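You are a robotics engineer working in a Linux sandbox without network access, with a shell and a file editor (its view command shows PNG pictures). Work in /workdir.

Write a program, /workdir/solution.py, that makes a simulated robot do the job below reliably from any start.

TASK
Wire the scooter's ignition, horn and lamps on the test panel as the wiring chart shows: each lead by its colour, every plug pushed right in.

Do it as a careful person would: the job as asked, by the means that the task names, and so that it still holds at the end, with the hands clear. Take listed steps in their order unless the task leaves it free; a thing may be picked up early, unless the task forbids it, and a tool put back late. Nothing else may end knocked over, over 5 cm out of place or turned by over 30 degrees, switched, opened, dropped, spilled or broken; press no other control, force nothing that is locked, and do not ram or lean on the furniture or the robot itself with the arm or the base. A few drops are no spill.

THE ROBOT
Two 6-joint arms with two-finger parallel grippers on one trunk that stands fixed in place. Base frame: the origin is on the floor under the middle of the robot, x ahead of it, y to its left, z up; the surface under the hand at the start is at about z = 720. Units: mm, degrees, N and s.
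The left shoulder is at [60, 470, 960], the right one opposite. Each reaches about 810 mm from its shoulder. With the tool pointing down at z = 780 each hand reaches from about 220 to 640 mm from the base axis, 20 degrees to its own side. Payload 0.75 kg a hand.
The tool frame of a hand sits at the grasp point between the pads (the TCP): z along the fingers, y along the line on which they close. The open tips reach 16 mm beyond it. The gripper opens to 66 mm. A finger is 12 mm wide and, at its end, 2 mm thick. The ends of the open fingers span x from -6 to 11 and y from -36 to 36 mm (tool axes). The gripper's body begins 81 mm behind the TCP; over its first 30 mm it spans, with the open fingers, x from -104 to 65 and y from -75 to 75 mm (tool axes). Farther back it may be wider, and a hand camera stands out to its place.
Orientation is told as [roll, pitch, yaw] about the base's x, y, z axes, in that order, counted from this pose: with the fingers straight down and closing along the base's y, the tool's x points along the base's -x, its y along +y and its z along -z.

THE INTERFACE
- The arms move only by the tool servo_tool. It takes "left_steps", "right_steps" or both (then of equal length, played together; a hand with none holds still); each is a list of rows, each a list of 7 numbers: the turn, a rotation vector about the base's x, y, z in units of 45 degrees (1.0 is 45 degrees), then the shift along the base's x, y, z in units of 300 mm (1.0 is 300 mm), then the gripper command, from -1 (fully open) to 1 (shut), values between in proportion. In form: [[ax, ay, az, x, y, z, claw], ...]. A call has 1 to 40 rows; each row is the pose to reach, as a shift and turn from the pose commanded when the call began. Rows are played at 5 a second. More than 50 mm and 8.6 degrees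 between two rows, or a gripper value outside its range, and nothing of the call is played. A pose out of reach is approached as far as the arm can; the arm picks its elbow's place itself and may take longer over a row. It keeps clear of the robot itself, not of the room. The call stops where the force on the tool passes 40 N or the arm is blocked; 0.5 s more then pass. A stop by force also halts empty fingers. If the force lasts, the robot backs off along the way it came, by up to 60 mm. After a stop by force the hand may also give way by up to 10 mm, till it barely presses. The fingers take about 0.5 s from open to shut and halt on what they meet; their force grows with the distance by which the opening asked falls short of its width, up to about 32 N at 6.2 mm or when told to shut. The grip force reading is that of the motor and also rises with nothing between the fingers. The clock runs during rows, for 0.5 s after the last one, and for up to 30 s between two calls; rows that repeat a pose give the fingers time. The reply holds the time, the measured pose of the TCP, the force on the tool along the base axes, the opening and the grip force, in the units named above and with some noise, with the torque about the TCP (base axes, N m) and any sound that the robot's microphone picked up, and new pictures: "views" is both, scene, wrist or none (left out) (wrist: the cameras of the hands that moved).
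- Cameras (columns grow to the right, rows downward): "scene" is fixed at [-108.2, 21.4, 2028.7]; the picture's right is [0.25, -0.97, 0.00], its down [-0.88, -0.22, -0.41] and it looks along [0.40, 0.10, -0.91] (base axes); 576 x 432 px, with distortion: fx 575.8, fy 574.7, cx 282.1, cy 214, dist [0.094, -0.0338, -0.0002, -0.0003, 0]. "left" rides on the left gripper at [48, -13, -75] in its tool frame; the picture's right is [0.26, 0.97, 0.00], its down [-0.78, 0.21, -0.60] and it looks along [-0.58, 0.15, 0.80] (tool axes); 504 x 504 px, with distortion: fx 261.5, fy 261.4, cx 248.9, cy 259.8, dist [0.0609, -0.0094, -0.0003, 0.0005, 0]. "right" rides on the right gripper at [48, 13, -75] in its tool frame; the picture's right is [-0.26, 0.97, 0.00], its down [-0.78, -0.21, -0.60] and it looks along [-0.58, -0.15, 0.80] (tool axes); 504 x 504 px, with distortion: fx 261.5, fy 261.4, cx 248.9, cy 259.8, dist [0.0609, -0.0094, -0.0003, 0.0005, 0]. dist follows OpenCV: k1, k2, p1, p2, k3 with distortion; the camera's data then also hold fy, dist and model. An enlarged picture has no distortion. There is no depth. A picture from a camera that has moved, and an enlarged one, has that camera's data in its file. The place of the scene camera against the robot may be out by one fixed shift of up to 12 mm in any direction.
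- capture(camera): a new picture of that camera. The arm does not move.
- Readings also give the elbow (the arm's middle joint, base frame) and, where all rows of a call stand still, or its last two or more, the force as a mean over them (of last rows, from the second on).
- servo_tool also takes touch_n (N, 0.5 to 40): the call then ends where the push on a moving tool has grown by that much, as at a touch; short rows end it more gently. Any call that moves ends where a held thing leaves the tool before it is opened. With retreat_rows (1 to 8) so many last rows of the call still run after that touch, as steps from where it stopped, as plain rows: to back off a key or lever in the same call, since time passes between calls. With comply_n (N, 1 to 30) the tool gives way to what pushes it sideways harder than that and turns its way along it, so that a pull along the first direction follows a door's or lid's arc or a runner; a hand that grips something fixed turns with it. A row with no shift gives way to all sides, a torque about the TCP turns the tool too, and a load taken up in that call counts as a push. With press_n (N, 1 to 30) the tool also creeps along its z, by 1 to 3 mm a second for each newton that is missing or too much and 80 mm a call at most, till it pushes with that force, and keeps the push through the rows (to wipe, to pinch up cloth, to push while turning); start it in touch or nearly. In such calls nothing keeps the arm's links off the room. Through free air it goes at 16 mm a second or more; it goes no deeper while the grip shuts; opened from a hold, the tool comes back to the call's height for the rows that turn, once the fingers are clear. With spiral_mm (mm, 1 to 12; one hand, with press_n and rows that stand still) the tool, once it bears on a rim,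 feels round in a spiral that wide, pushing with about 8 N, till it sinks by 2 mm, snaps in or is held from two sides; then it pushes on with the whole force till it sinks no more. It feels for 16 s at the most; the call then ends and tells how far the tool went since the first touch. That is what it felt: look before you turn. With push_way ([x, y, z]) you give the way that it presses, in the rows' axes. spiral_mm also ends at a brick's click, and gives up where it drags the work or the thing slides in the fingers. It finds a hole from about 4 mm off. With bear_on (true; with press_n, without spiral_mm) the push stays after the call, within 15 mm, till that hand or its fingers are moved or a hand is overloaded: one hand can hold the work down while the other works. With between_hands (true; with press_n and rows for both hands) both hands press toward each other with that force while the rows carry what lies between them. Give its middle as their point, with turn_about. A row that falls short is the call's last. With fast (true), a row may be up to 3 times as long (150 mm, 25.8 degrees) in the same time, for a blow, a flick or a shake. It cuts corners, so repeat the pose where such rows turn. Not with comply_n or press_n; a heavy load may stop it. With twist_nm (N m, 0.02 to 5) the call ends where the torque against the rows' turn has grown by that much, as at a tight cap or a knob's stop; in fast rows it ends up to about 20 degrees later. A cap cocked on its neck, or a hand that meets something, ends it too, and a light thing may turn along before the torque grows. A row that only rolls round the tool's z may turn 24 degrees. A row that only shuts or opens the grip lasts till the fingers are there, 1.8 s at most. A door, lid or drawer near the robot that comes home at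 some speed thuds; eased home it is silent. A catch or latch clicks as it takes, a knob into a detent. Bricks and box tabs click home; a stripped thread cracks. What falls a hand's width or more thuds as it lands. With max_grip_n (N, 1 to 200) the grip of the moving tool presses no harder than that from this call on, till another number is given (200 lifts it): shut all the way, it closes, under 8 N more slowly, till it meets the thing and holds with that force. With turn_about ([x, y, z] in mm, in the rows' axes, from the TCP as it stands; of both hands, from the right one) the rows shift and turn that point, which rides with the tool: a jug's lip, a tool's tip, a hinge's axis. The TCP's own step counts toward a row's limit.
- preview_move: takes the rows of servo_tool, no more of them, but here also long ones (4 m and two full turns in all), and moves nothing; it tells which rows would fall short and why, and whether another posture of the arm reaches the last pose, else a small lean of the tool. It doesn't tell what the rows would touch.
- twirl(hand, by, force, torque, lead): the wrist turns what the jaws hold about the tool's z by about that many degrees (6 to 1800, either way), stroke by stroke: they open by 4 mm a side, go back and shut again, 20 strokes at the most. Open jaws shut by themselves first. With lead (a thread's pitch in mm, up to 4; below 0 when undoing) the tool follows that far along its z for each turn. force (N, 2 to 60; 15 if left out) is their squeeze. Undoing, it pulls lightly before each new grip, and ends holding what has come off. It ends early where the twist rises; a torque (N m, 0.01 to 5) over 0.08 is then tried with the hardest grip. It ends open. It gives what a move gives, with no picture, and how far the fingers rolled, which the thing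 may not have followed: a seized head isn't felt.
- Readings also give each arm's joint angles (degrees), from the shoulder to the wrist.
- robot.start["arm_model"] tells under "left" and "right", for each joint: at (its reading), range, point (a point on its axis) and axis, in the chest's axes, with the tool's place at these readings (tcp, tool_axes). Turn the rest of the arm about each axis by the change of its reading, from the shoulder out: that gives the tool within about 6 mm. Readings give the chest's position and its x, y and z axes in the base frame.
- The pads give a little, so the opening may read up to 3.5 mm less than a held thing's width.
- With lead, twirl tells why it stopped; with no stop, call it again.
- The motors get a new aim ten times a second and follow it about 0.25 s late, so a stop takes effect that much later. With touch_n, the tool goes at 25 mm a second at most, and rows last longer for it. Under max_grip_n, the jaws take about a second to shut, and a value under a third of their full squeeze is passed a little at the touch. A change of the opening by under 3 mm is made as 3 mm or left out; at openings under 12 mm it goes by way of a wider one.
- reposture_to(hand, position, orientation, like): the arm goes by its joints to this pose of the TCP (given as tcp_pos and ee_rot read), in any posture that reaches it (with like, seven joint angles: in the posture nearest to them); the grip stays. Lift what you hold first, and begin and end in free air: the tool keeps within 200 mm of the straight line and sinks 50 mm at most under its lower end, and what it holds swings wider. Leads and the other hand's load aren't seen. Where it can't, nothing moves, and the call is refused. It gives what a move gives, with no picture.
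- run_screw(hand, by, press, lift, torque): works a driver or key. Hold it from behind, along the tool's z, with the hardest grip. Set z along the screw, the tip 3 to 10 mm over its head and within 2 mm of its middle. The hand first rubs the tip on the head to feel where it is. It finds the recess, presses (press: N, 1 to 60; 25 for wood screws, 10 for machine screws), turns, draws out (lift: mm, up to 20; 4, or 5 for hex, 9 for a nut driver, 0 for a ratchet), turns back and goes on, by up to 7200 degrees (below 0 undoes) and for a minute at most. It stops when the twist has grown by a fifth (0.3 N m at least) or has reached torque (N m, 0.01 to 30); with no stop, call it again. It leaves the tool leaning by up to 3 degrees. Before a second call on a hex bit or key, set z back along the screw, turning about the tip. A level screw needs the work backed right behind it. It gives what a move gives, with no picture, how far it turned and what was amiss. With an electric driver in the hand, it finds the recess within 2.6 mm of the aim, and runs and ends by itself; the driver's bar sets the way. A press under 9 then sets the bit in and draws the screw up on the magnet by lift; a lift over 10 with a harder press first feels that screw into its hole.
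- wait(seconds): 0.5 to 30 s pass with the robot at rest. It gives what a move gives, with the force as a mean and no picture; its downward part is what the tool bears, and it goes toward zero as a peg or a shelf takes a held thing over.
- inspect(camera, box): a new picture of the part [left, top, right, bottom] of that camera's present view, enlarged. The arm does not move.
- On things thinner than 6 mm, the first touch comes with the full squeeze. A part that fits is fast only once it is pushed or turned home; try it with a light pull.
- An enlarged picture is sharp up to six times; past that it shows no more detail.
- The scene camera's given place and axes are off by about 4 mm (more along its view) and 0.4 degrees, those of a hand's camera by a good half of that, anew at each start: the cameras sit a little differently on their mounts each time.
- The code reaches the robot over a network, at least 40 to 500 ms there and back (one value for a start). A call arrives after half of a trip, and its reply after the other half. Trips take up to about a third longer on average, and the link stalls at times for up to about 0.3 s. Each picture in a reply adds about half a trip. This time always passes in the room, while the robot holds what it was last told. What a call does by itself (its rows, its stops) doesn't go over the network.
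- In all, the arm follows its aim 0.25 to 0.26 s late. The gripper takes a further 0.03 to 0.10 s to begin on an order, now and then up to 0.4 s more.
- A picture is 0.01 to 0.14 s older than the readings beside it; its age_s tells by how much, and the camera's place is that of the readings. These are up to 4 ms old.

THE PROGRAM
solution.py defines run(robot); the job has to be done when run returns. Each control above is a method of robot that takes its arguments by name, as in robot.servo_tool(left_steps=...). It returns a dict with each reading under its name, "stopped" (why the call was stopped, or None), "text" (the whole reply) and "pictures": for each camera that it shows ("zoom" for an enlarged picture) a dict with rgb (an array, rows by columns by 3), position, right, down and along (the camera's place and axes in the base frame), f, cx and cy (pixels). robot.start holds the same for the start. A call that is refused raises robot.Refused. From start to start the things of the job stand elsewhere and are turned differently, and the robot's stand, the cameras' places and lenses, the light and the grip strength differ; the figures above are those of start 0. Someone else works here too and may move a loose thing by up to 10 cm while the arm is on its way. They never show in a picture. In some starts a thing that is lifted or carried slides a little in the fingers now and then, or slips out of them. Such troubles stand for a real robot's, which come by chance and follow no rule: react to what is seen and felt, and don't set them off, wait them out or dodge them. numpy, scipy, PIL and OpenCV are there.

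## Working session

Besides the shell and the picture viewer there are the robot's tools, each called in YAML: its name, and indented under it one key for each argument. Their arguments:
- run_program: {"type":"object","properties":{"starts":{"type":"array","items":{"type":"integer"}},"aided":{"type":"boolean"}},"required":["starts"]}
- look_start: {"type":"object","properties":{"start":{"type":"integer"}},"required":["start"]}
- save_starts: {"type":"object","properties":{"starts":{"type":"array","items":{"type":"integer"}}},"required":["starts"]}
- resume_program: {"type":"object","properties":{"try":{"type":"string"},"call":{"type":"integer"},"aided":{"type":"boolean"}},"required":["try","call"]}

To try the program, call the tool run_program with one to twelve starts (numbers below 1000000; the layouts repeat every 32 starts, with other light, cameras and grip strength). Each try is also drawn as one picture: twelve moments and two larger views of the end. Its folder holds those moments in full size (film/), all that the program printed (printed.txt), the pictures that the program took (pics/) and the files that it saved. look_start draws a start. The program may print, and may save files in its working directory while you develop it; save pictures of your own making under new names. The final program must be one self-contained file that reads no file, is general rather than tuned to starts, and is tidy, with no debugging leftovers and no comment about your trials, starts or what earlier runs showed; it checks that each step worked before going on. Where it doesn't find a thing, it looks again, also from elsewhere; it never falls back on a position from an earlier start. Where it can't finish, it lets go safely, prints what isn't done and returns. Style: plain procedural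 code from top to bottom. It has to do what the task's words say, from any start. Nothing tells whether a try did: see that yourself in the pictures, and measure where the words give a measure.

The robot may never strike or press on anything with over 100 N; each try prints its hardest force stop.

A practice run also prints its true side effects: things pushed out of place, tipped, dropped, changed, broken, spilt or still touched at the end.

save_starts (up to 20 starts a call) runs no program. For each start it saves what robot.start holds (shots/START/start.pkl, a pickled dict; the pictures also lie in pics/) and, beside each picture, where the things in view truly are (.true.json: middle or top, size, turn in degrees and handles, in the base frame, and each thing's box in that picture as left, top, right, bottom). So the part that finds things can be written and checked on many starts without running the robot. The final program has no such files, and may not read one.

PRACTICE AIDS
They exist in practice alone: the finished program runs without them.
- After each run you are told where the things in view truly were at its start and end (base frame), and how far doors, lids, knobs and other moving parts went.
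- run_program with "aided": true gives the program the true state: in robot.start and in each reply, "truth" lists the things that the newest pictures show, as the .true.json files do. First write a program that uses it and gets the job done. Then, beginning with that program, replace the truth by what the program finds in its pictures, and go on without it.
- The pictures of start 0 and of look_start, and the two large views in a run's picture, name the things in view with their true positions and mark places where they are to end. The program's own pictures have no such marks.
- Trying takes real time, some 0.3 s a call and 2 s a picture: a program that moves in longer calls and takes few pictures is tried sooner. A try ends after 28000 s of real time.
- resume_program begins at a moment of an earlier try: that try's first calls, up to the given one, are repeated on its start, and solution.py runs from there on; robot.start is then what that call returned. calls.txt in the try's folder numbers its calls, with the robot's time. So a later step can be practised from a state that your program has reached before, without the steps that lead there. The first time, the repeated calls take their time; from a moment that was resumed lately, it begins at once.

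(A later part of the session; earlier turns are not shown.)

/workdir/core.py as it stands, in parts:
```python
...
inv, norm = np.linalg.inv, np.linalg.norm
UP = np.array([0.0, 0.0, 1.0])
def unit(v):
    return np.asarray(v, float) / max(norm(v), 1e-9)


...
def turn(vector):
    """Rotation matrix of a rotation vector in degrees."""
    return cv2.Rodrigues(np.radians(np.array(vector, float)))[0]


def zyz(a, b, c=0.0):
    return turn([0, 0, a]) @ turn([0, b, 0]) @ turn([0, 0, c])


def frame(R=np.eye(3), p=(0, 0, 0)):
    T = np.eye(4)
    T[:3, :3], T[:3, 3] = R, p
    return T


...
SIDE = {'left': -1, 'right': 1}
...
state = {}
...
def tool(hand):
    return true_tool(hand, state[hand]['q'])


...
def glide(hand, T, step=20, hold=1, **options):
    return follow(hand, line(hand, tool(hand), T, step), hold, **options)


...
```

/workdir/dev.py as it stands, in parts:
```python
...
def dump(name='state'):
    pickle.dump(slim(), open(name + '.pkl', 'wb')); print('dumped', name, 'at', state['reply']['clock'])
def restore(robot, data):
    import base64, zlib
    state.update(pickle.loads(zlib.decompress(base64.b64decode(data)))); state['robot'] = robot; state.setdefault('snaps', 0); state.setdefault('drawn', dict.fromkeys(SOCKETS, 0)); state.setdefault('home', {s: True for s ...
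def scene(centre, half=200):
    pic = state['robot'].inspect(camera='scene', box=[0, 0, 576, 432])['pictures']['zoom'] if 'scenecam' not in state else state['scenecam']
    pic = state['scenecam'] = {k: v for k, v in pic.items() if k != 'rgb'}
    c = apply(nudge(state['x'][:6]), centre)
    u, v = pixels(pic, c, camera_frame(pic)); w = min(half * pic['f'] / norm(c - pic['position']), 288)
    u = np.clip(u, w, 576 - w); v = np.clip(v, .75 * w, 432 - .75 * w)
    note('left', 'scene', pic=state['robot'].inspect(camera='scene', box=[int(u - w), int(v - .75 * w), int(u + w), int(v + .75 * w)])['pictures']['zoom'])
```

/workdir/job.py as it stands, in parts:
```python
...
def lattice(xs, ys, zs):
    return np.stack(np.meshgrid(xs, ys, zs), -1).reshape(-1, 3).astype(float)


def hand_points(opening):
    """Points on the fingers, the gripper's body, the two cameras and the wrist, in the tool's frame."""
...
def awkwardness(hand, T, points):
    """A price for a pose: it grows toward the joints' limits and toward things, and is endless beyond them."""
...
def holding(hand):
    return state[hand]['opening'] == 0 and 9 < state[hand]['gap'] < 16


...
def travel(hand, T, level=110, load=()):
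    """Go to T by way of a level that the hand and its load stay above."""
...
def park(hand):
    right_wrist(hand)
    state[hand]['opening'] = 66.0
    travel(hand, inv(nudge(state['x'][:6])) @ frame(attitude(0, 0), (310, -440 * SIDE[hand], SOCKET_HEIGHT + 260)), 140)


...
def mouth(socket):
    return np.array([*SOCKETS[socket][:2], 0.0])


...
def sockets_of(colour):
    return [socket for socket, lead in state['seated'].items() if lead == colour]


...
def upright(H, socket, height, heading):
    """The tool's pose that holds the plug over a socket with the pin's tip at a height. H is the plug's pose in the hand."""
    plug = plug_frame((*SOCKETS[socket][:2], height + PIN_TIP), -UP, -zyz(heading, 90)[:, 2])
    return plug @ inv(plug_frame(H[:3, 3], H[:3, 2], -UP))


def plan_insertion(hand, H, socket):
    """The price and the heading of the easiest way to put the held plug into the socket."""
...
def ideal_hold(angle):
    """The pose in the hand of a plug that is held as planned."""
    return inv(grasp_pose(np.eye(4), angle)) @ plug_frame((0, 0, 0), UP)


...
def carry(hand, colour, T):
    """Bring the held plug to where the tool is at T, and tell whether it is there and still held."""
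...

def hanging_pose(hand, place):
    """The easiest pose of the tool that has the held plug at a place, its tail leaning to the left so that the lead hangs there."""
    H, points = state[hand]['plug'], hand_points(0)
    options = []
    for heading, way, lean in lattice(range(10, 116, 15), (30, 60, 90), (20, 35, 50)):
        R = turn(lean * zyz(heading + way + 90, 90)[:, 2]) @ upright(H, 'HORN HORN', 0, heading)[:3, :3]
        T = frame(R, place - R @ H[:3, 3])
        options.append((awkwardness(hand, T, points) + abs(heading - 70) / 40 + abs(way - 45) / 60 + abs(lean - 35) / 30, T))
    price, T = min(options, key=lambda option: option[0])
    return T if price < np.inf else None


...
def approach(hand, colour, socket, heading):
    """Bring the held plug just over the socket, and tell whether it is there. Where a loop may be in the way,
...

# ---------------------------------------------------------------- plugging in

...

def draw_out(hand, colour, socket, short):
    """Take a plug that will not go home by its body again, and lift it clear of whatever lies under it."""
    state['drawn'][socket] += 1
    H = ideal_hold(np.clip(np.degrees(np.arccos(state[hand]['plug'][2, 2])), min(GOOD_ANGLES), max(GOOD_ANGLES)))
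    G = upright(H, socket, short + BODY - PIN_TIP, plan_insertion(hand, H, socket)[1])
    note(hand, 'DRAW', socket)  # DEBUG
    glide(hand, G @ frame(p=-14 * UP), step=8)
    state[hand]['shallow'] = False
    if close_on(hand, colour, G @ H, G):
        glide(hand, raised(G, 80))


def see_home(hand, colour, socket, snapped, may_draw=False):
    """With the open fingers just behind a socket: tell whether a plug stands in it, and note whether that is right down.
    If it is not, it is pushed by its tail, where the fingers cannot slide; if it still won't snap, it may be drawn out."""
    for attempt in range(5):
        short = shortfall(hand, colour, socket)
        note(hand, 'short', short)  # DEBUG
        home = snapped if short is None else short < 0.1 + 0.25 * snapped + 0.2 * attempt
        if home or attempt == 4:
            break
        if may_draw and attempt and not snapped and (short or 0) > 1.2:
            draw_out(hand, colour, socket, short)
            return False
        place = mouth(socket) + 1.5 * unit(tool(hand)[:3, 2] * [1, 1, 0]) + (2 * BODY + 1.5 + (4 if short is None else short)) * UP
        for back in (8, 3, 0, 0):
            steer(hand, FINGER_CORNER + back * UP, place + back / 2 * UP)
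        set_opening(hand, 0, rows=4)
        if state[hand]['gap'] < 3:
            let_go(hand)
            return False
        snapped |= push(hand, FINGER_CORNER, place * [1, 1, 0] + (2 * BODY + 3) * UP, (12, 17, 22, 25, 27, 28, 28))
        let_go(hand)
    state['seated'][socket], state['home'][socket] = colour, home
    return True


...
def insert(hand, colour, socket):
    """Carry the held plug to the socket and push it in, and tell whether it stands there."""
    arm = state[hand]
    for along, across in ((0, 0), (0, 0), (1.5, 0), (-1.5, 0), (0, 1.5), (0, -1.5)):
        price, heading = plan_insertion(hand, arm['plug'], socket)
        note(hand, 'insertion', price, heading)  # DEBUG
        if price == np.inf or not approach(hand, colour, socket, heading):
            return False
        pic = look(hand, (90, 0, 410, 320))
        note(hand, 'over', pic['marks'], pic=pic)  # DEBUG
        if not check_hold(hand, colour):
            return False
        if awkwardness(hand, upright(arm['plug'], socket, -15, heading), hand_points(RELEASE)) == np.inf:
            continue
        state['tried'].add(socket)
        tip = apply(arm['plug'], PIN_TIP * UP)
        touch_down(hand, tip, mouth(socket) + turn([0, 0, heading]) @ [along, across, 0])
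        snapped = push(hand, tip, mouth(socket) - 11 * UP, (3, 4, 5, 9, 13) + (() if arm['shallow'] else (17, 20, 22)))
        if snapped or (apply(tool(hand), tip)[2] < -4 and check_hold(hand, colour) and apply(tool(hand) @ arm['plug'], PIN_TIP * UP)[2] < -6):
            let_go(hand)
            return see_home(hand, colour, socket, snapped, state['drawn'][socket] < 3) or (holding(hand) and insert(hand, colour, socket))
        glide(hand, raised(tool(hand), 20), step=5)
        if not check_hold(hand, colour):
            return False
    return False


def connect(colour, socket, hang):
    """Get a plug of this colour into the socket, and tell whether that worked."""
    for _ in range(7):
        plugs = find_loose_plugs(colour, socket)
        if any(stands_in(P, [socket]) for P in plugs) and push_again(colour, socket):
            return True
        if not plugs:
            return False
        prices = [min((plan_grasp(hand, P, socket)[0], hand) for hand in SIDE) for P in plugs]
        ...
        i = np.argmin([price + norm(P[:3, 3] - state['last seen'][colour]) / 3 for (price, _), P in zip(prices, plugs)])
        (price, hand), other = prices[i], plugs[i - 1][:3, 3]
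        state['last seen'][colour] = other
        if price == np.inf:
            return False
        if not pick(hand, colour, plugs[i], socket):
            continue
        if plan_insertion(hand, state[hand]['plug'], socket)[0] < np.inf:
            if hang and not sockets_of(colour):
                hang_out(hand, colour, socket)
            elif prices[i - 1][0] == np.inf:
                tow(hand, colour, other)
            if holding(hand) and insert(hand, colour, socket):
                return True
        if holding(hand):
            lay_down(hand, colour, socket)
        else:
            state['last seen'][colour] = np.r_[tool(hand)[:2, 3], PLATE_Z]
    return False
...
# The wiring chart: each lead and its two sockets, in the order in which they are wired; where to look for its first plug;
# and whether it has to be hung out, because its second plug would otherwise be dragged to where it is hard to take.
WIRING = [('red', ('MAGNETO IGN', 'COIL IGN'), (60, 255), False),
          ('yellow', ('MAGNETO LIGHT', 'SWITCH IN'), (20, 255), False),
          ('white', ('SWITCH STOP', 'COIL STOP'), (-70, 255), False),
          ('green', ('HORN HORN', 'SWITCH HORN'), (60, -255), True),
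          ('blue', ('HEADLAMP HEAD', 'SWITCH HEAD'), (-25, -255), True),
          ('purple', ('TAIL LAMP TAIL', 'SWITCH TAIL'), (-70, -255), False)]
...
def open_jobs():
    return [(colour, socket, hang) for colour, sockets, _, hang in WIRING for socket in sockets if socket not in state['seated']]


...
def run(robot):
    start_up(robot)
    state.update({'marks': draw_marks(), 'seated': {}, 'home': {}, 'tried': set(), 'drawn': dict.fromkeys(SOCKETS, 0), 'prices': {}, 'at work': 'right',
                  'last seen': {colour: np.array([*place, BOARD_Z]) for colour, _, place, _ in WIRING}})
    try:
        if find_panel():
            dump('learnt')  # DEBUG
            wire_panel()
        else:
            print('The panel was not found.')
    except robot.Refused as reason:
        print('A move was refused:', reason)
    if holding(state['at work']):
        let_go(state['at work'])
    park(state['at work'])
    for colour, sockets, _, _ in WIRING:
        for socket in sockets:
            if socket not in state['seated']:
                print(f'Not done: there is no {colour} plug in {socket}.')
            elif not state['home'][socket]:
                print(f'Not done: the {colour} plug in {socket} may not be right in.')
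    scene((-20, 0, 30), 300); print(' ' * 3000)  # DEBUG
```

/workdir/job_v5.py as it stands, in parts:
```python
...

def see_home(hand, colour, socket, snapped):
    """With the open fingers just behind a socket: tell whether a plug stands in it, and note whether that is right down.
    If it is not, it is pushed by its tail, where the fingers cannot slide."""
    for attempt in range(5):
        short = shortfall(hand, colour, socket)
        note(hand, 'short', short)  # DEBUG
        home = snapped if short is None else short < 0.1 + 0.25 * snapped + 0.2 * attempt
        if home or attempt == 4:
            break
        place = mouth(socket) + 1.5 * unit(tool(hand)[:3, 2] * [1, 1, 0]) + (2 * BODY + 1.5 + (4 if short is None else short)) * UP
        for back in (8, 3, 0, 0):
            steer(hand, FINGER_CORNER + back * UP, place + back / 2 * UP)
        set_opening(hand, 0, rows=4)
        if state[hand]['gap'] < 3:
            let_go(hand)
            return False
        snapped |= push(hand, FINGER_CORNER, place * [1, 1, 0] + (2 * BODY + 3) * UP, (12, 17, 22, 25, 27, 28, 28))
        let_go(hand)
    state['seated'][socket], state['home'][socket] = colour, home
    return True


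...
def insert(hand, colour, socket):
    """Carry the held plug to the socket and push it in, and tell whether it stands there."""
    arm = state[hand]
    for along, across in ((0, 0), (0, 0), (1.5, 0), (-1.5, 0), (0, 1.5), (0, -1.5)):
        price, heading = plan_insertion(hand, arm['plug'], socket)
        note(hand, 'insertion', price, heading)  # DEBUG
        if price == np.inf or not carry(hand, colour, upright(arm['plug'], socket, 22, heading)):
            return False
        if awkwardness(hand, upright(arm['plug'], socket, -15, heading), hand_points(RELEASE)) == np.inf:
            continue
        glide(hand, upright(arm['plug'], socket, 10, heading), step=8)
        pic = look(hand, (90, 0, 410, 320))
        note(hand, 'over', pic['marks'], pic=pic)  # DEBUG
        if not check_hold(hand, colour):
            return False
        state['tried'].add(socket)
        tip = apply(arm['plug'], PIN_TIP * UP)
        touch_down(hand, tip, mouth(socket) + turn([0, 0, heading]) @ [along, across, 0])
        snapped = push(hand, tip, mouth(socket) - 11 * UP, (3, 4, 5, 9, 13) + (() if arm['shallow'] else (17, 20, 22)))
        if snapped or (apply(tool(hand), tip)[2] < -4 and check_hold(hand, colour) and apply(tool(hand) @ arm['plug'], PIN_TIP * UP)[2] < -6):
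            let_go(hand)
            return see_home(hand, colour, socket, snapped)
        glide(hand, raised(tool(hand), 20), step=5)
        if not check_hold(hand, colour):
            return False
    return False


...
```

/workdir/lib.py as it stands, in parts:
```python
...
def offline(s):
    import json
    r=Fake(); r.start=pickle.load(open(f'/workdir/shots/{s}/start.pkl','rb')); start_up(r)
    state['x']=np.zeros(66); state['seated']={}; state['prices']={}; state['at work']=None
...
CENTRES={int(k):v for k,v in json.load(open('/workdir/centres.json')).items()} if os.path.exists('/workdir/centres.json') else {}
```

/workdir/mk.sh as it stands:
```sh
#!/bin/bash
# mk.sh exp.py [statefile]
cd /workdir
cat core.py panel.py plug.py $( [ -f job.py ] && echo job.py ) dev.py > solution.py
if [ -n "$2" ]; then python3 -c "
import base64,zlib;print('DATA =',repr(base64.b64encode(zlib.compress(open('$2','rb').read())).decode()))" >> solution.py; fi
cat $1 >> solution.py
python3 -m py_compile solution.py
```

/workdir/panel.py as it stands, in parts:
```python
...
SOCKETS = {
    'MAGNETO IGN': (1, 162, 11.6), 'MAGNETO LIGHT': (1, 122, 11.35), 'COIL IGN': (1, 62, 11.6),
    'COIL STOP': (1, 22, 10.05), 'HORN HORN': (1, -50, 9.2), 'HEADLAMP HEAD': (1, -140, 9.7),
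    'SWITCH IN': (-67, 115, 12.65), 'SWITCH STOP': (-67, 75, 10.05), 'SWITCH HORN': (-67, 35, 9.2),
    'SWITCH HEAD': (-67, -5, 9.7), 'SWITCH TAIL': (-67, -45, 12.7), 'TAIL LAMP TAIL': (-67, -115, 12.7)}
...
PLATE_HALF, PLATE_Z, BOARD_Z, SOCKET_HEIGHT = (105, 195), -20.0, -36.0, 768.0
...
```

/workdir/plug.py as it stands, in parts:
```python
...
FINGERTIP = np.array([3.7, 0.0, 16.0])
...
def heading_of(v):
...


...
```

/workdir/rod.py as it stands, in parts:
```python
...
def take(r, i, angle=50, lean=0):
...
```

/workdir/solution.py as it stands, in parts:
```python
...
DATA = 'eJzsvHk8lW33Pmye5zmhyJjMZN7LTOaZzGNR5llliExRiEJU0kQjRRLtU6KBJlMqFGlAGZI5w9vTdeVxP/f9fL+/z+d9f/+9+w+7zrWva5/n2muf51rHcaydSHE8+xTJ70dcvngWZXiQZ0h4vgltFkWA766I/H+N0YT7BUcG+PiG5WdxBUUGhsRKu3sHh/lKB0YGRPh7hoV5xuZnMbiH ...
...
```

View /workdir/tmp/m.png

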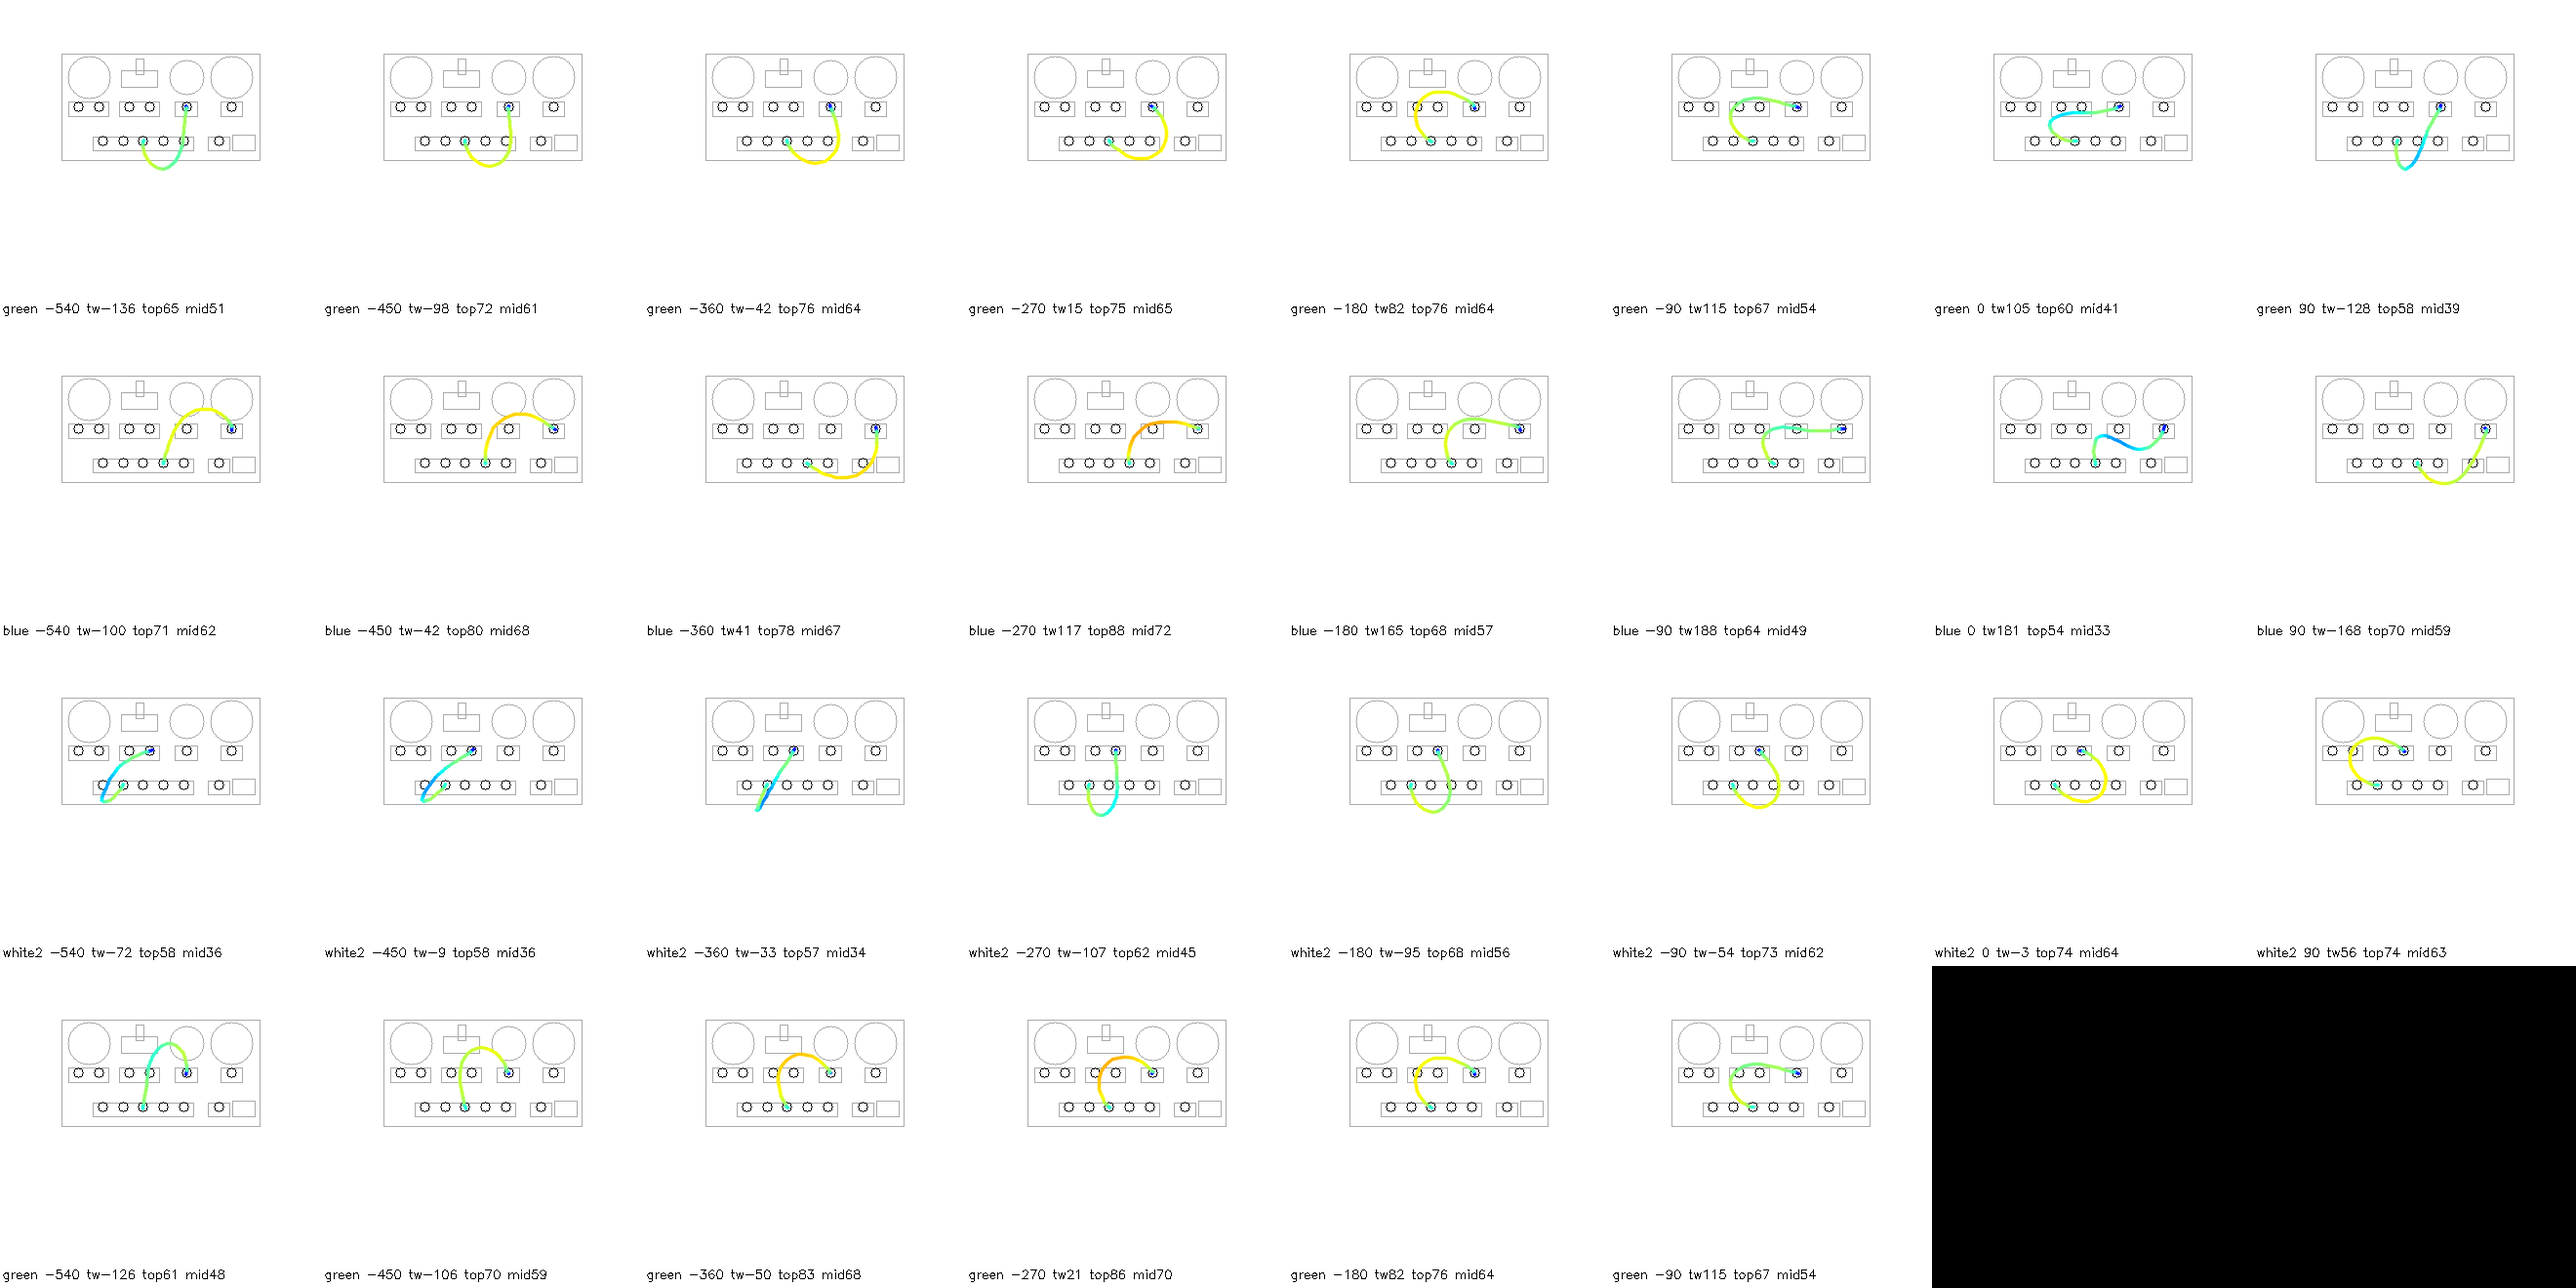

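```bash
cd /workdir && cp job.py job_v6_sweep.py && python3 - <<'EOF'
s=open('job.py').read()
a=s.index('def hanging_pose('); b=s.index('# ---------------------------------------------------------------- plugging in')
s=s[:a]+'''def leaning_pose(hand, place, heading, way, lean):
    """The easiest pose of the tool that has the held plug at a place, with about this heading, and its tail leaning about that way."""
    H, points = state[hand]['plug'], hand_points(0)
    options = []
    for swing, veer, more in lattice(range(-60, 46, 15), (-20, 0, 20), (-15, 0, 15)):
        R = turn((lean + more) * zyz(way + veer + 90, 90)[:, 2]) @ upright(H, 'HORN HORN', 0, heading + swing)[:3, :3]
        T = frame(R, place - R @ H[:3, 3])
        options.append((awkwardness(hand, T, points) + abs(swing) / 40 + abs(veer) / 40 + abs(more) / 20, T))
    price, T = min(options, key=lambda option: option[0])
    return T if price < np.inf else None


def wave(hand, places, level, *lean):
    """Take the held plug through these places with its tail leaning; the way to the first one keeps above a level."""
    for T in [leaning_pose(hand, place, *lean) for place in places]:
        note(hand, 'wave', None if T is None else ((T @ state[hand]['plug'])[:3, 3], heading_of(-(T @ state[hand]['plug'])[:3, 2])))  # DEBUG
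        if T is not None and holding(hand):
            travel(hand, T, level, [FINGERTIP])
            level = -100
            if state.get('watch'): scene((-60, 0, 80), 300)  # DEBUG


def hang_out(hand, colour, socket):
    """Lift the lead clear of the board and set its free end down in front of the panel, where it is easy to take."""
    landing = np.array([-168, SOCKETS[socket][1] + 55, BOARD_Z])
    places = [np.r_[tool(hand)[:2, 3], 280], landing + [10, -35, 316]] + [landing + 250 * zyz(-70, swing)[:, 2] for swing in (12, 30, 50)]
    wave(hand, places, -100, 70, 110, 35)
    state['last seen'][colour] = landing + [10, -30, 0]


def lay_loop(hand, socket, other):
    """Stretch the lead and bring its second plug down leaning, so that the loop falls away from the sockets that are still empty."""
    span = mouth(socket) - mouth(other)
    back = np.cross(unit(span), UP)
    stretch = min(norm(span) + 45, 170)
    top = mouth(other) + stretch * unit(span) + (20 + np.sqrt(190 ** 2 - stretch ** 2)) * UP
    places = [top + 15 * back, mouth(socket) + 20 * back + 70 * UP, mouth(socket) + 50 * UP]
    wave(hand, places, 90, plan_insertion(hand, state[hand]['plug'], socket)[1], heading_of(back), 50)


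'''+s[b:]
a=s.index('def draw_out('); b=s.index('def see_home(')
s=s[:a]+s[b:]
s=s.replace('''def see_home(hand, colour, socket, snapped, may_draw=False):''','def see_home(hand, colour, socket, snapped):')
s=s.replace('''where the fingers cannot slide; if it still won't snap, it may be drawn out."""''','''where the fingers cannot slide."""''')
s=s.replace('''        if may_draw and attempt and not snapped and (short or 0) > 1.2:
            draw_out(hand, colour, socket, short)
            return False
''','')
s=s.replace('''see_home(hand, colour, socket, snapped, state['drawn'][socket] < 3) or (holding(hand) and insert(hand, colour, socket))''','see_home(hand, colour, socket, snapped)')
s=s.replace('''        if price == np.inf or not approach(hand, colour, socket, heading):
            return False
''','''        if price == np.inf or not carry(hand, colour, upright(arm['plug'], socket, 22, heading)):
            return False
        glide(hand, upright(arm['plug'], socket, 10, heading), step=8)
''')
s=s.replace(" 'drawn': dict.fromkeys(SOCKETS, 0),","")
s=s.replace('''            if hang and not sockets_of(colour):
                hang_out(hand, colour, socket)
''','''            if crossing and sockets_of(colour):
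                lay_loop(hand, socket, *sockets_of(colour))
            elif crossing:
                hang_out(hand, colour, socket)
''')
s=s.replace("def connect(colour, socket, hang)","def connect(colour, socket, crossing)").replace("socket, hang","socket, crossing").replace("_, hang in","_, crossing in")
s=s.replace("('white', ('SWITCH STOP', 'COIL STOP'), (-70, 255), False)","('white', ('COIL STOP', 'SWITCH STOP'), (-70, 255), True)")
s=s.replace("""# and whether it has to be hung out, because its second plug would otherwise be dragged to where it is hard to take.""","""# and whether it crosses aslant from the far row to the near one, so that its loop could sag over sockets that are still empty.""")
open('job.py','w').write(s)
EOF
cat > e20.py <<'EOF'


def run(robot):
    restore(robot, DATA)
    for colour, _, place, _ in WIRING[2:]: state['last seen'][colour] = np.array([*place, BOARD_Z])
    for colour, socket, crossing in open_jobs()[:6]:
        state['watch'] = socket.startswith('SWITCH')
        print('RESULT', colour, socket, connect(colour, socket, crossing), state['home'].get(socket)); scene((-20, 0, 30), 300); dump(socket.replace(' ', '_'))
    park(state['at work'])
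    scene((-20, 0, 30), 300)
EOF
cat > t34.py <<'EOF'
exec(open('/workdir/lib.py').read())
import time
log=[]
def note(*a,**k): pass
for s in (0,1,5,6,17,23,25,30):
    offline(s); state['seated']={k:'red' for k in ('MAGNETO IGN','COIL IGN','MAGNETO LIGHT','SWITCH IN')}
    out=''
    for a,b in (('COIL STOP','SWITCH STOP'),('HORN HORN','SWITCH HORN'),('HEADLAMP HEAD','SWITCH HEAD')):
        state['seated'][a]='x'
        for hand in SIDE:
            state[hand]['plug']=H=ideal_hold(56)
            def wave(hand,places,level,*lean):
                global out
                out+=' '+hand[0]+':'
                for p in places:
                    T=leaning_pose(hand,p,*lean)
                    out+='-- ' if T is None else '%d/%d '%(heading_of(-(T@H)[:3,2]),np.degrees(np.arccos(-(T@H)[2,2])))
            if plan_insertion(hand,H,b)[0]<np.inf: lay_loop(hand,b,a)
        state['seated'][b]='x'; out+=' |'
    print(s,CENTRES[s],out)
EOF
python3 t34.py; ./mk.sh e20.py runs/028_start38/SWITCH_IN.pkl
```

```text
0 [399.0, 127.0]  l:52/50 52/50 52/50  r:-- -- --  | l:38/50 38/50 38/50  r:-- 18/35 18/35  | l:26/50 26/50 26/50  r:6/35 26/35 26/35  |
1 [541.0, 147.0]  l:52/50 32/50 52/50  | l:38/50 38/50 18/50  | l:26/50 26/50 26/50  r:-- -- --  |
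5 [385.0, 132.0]  l:52/50 52/50 52/50  r:-- -- --  | l:38/50 38/50 38/50  r:-- 18/35 18/35  | l:26/50 26/50 26/50  r:6/49 26/35 26/35  |
6 [444.0, 183.0]  l:52/50 52/50 52/50  | l:38/50 38/50 38/50  | l:26/50 26/50 26/50  r:-- -- --  |
17 [489.0, 47.0]  l:52/50 32/50 52/50  r:-- -- --  | l:38/50 38/50 18/50  r:-- 18/35 18/35  | l:26/50 26/50 26/50  r:6/35 26/34 6/49  |
23 [386.0, 163.0]  l:52/50 52/50 52/50  | l:38/50 38/50 38/50  r:-- -- --  | l:26/50 26/50 26/50  r:6/35 6/35 6/35  |
25 [433.0, 66.0]  l:52/50 52/50 52/50  r:-- -- 32/35  | l:38/50 38/50 38/50  r:18/35 18/35 18/35  | l:26/50 26/50 26/50  r:6/49 6/49 6/49  |
30 [546.0, 104.0]  l:52/50 32/50 52/50  | l:38/50 38/50 18/50  r:-- -- --  | l:26/50 26/50 26/50  r:-- -- --  |
```

```bash
cd /workdir && cat e20.py && cat mk.sh && wc -l core.py panel.py plug.py job.py dev.py solution.py && ls runs | tail -20
```

```text
def run(robot):
    restore(robot, DATA)
    for colour, _, place, _ in WIRING[2:]: state['last seen'][colour] = np.array([*place, BOARD_Z])
    for colour, socket, crossing in open_jobs()[:6]:
        state['watch'] = socket.startswith('SWITCH')
        print('RESULT', colour, socket, connect(colour, socket, crossing), state['home'].get(socket)); scene((-20, 0, 30), 300); dump(socket.replace(' ', '_'))
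    park(state['at work'])
    scene((-20, 0, 30), 300)
#!/bin/bash
# mk.sh exp.py [statefile]
cd /workdir
cat core.py panel.py plug.py $( [ -f job.py ] && echo job.py ) dev.py > solution.py
if [ -n "$2" ]; then python3 -c "
import base64,zlib;print('DATA =',repr(base64.b64encode(zlib.compress(open('$2','rb').read())).decode()))" >> solution.py; fi
cat $1 >> solution.py
python3 -m py_compile solution.py
   263 core.py
   212 panel.py
   208 plug.py
   732 job.py
    31 dev.py
  1457 solution.py
  2903 total
021_start2
022_start2
023_start2
024_start1
024_start2
025_start2
026_start2
027_start30
027_start5
028_start33
028_start35
028_start38
028_start45
028_start49
028_start55
029_start38
030_start38
031_start38
032_start38
033_start49
```

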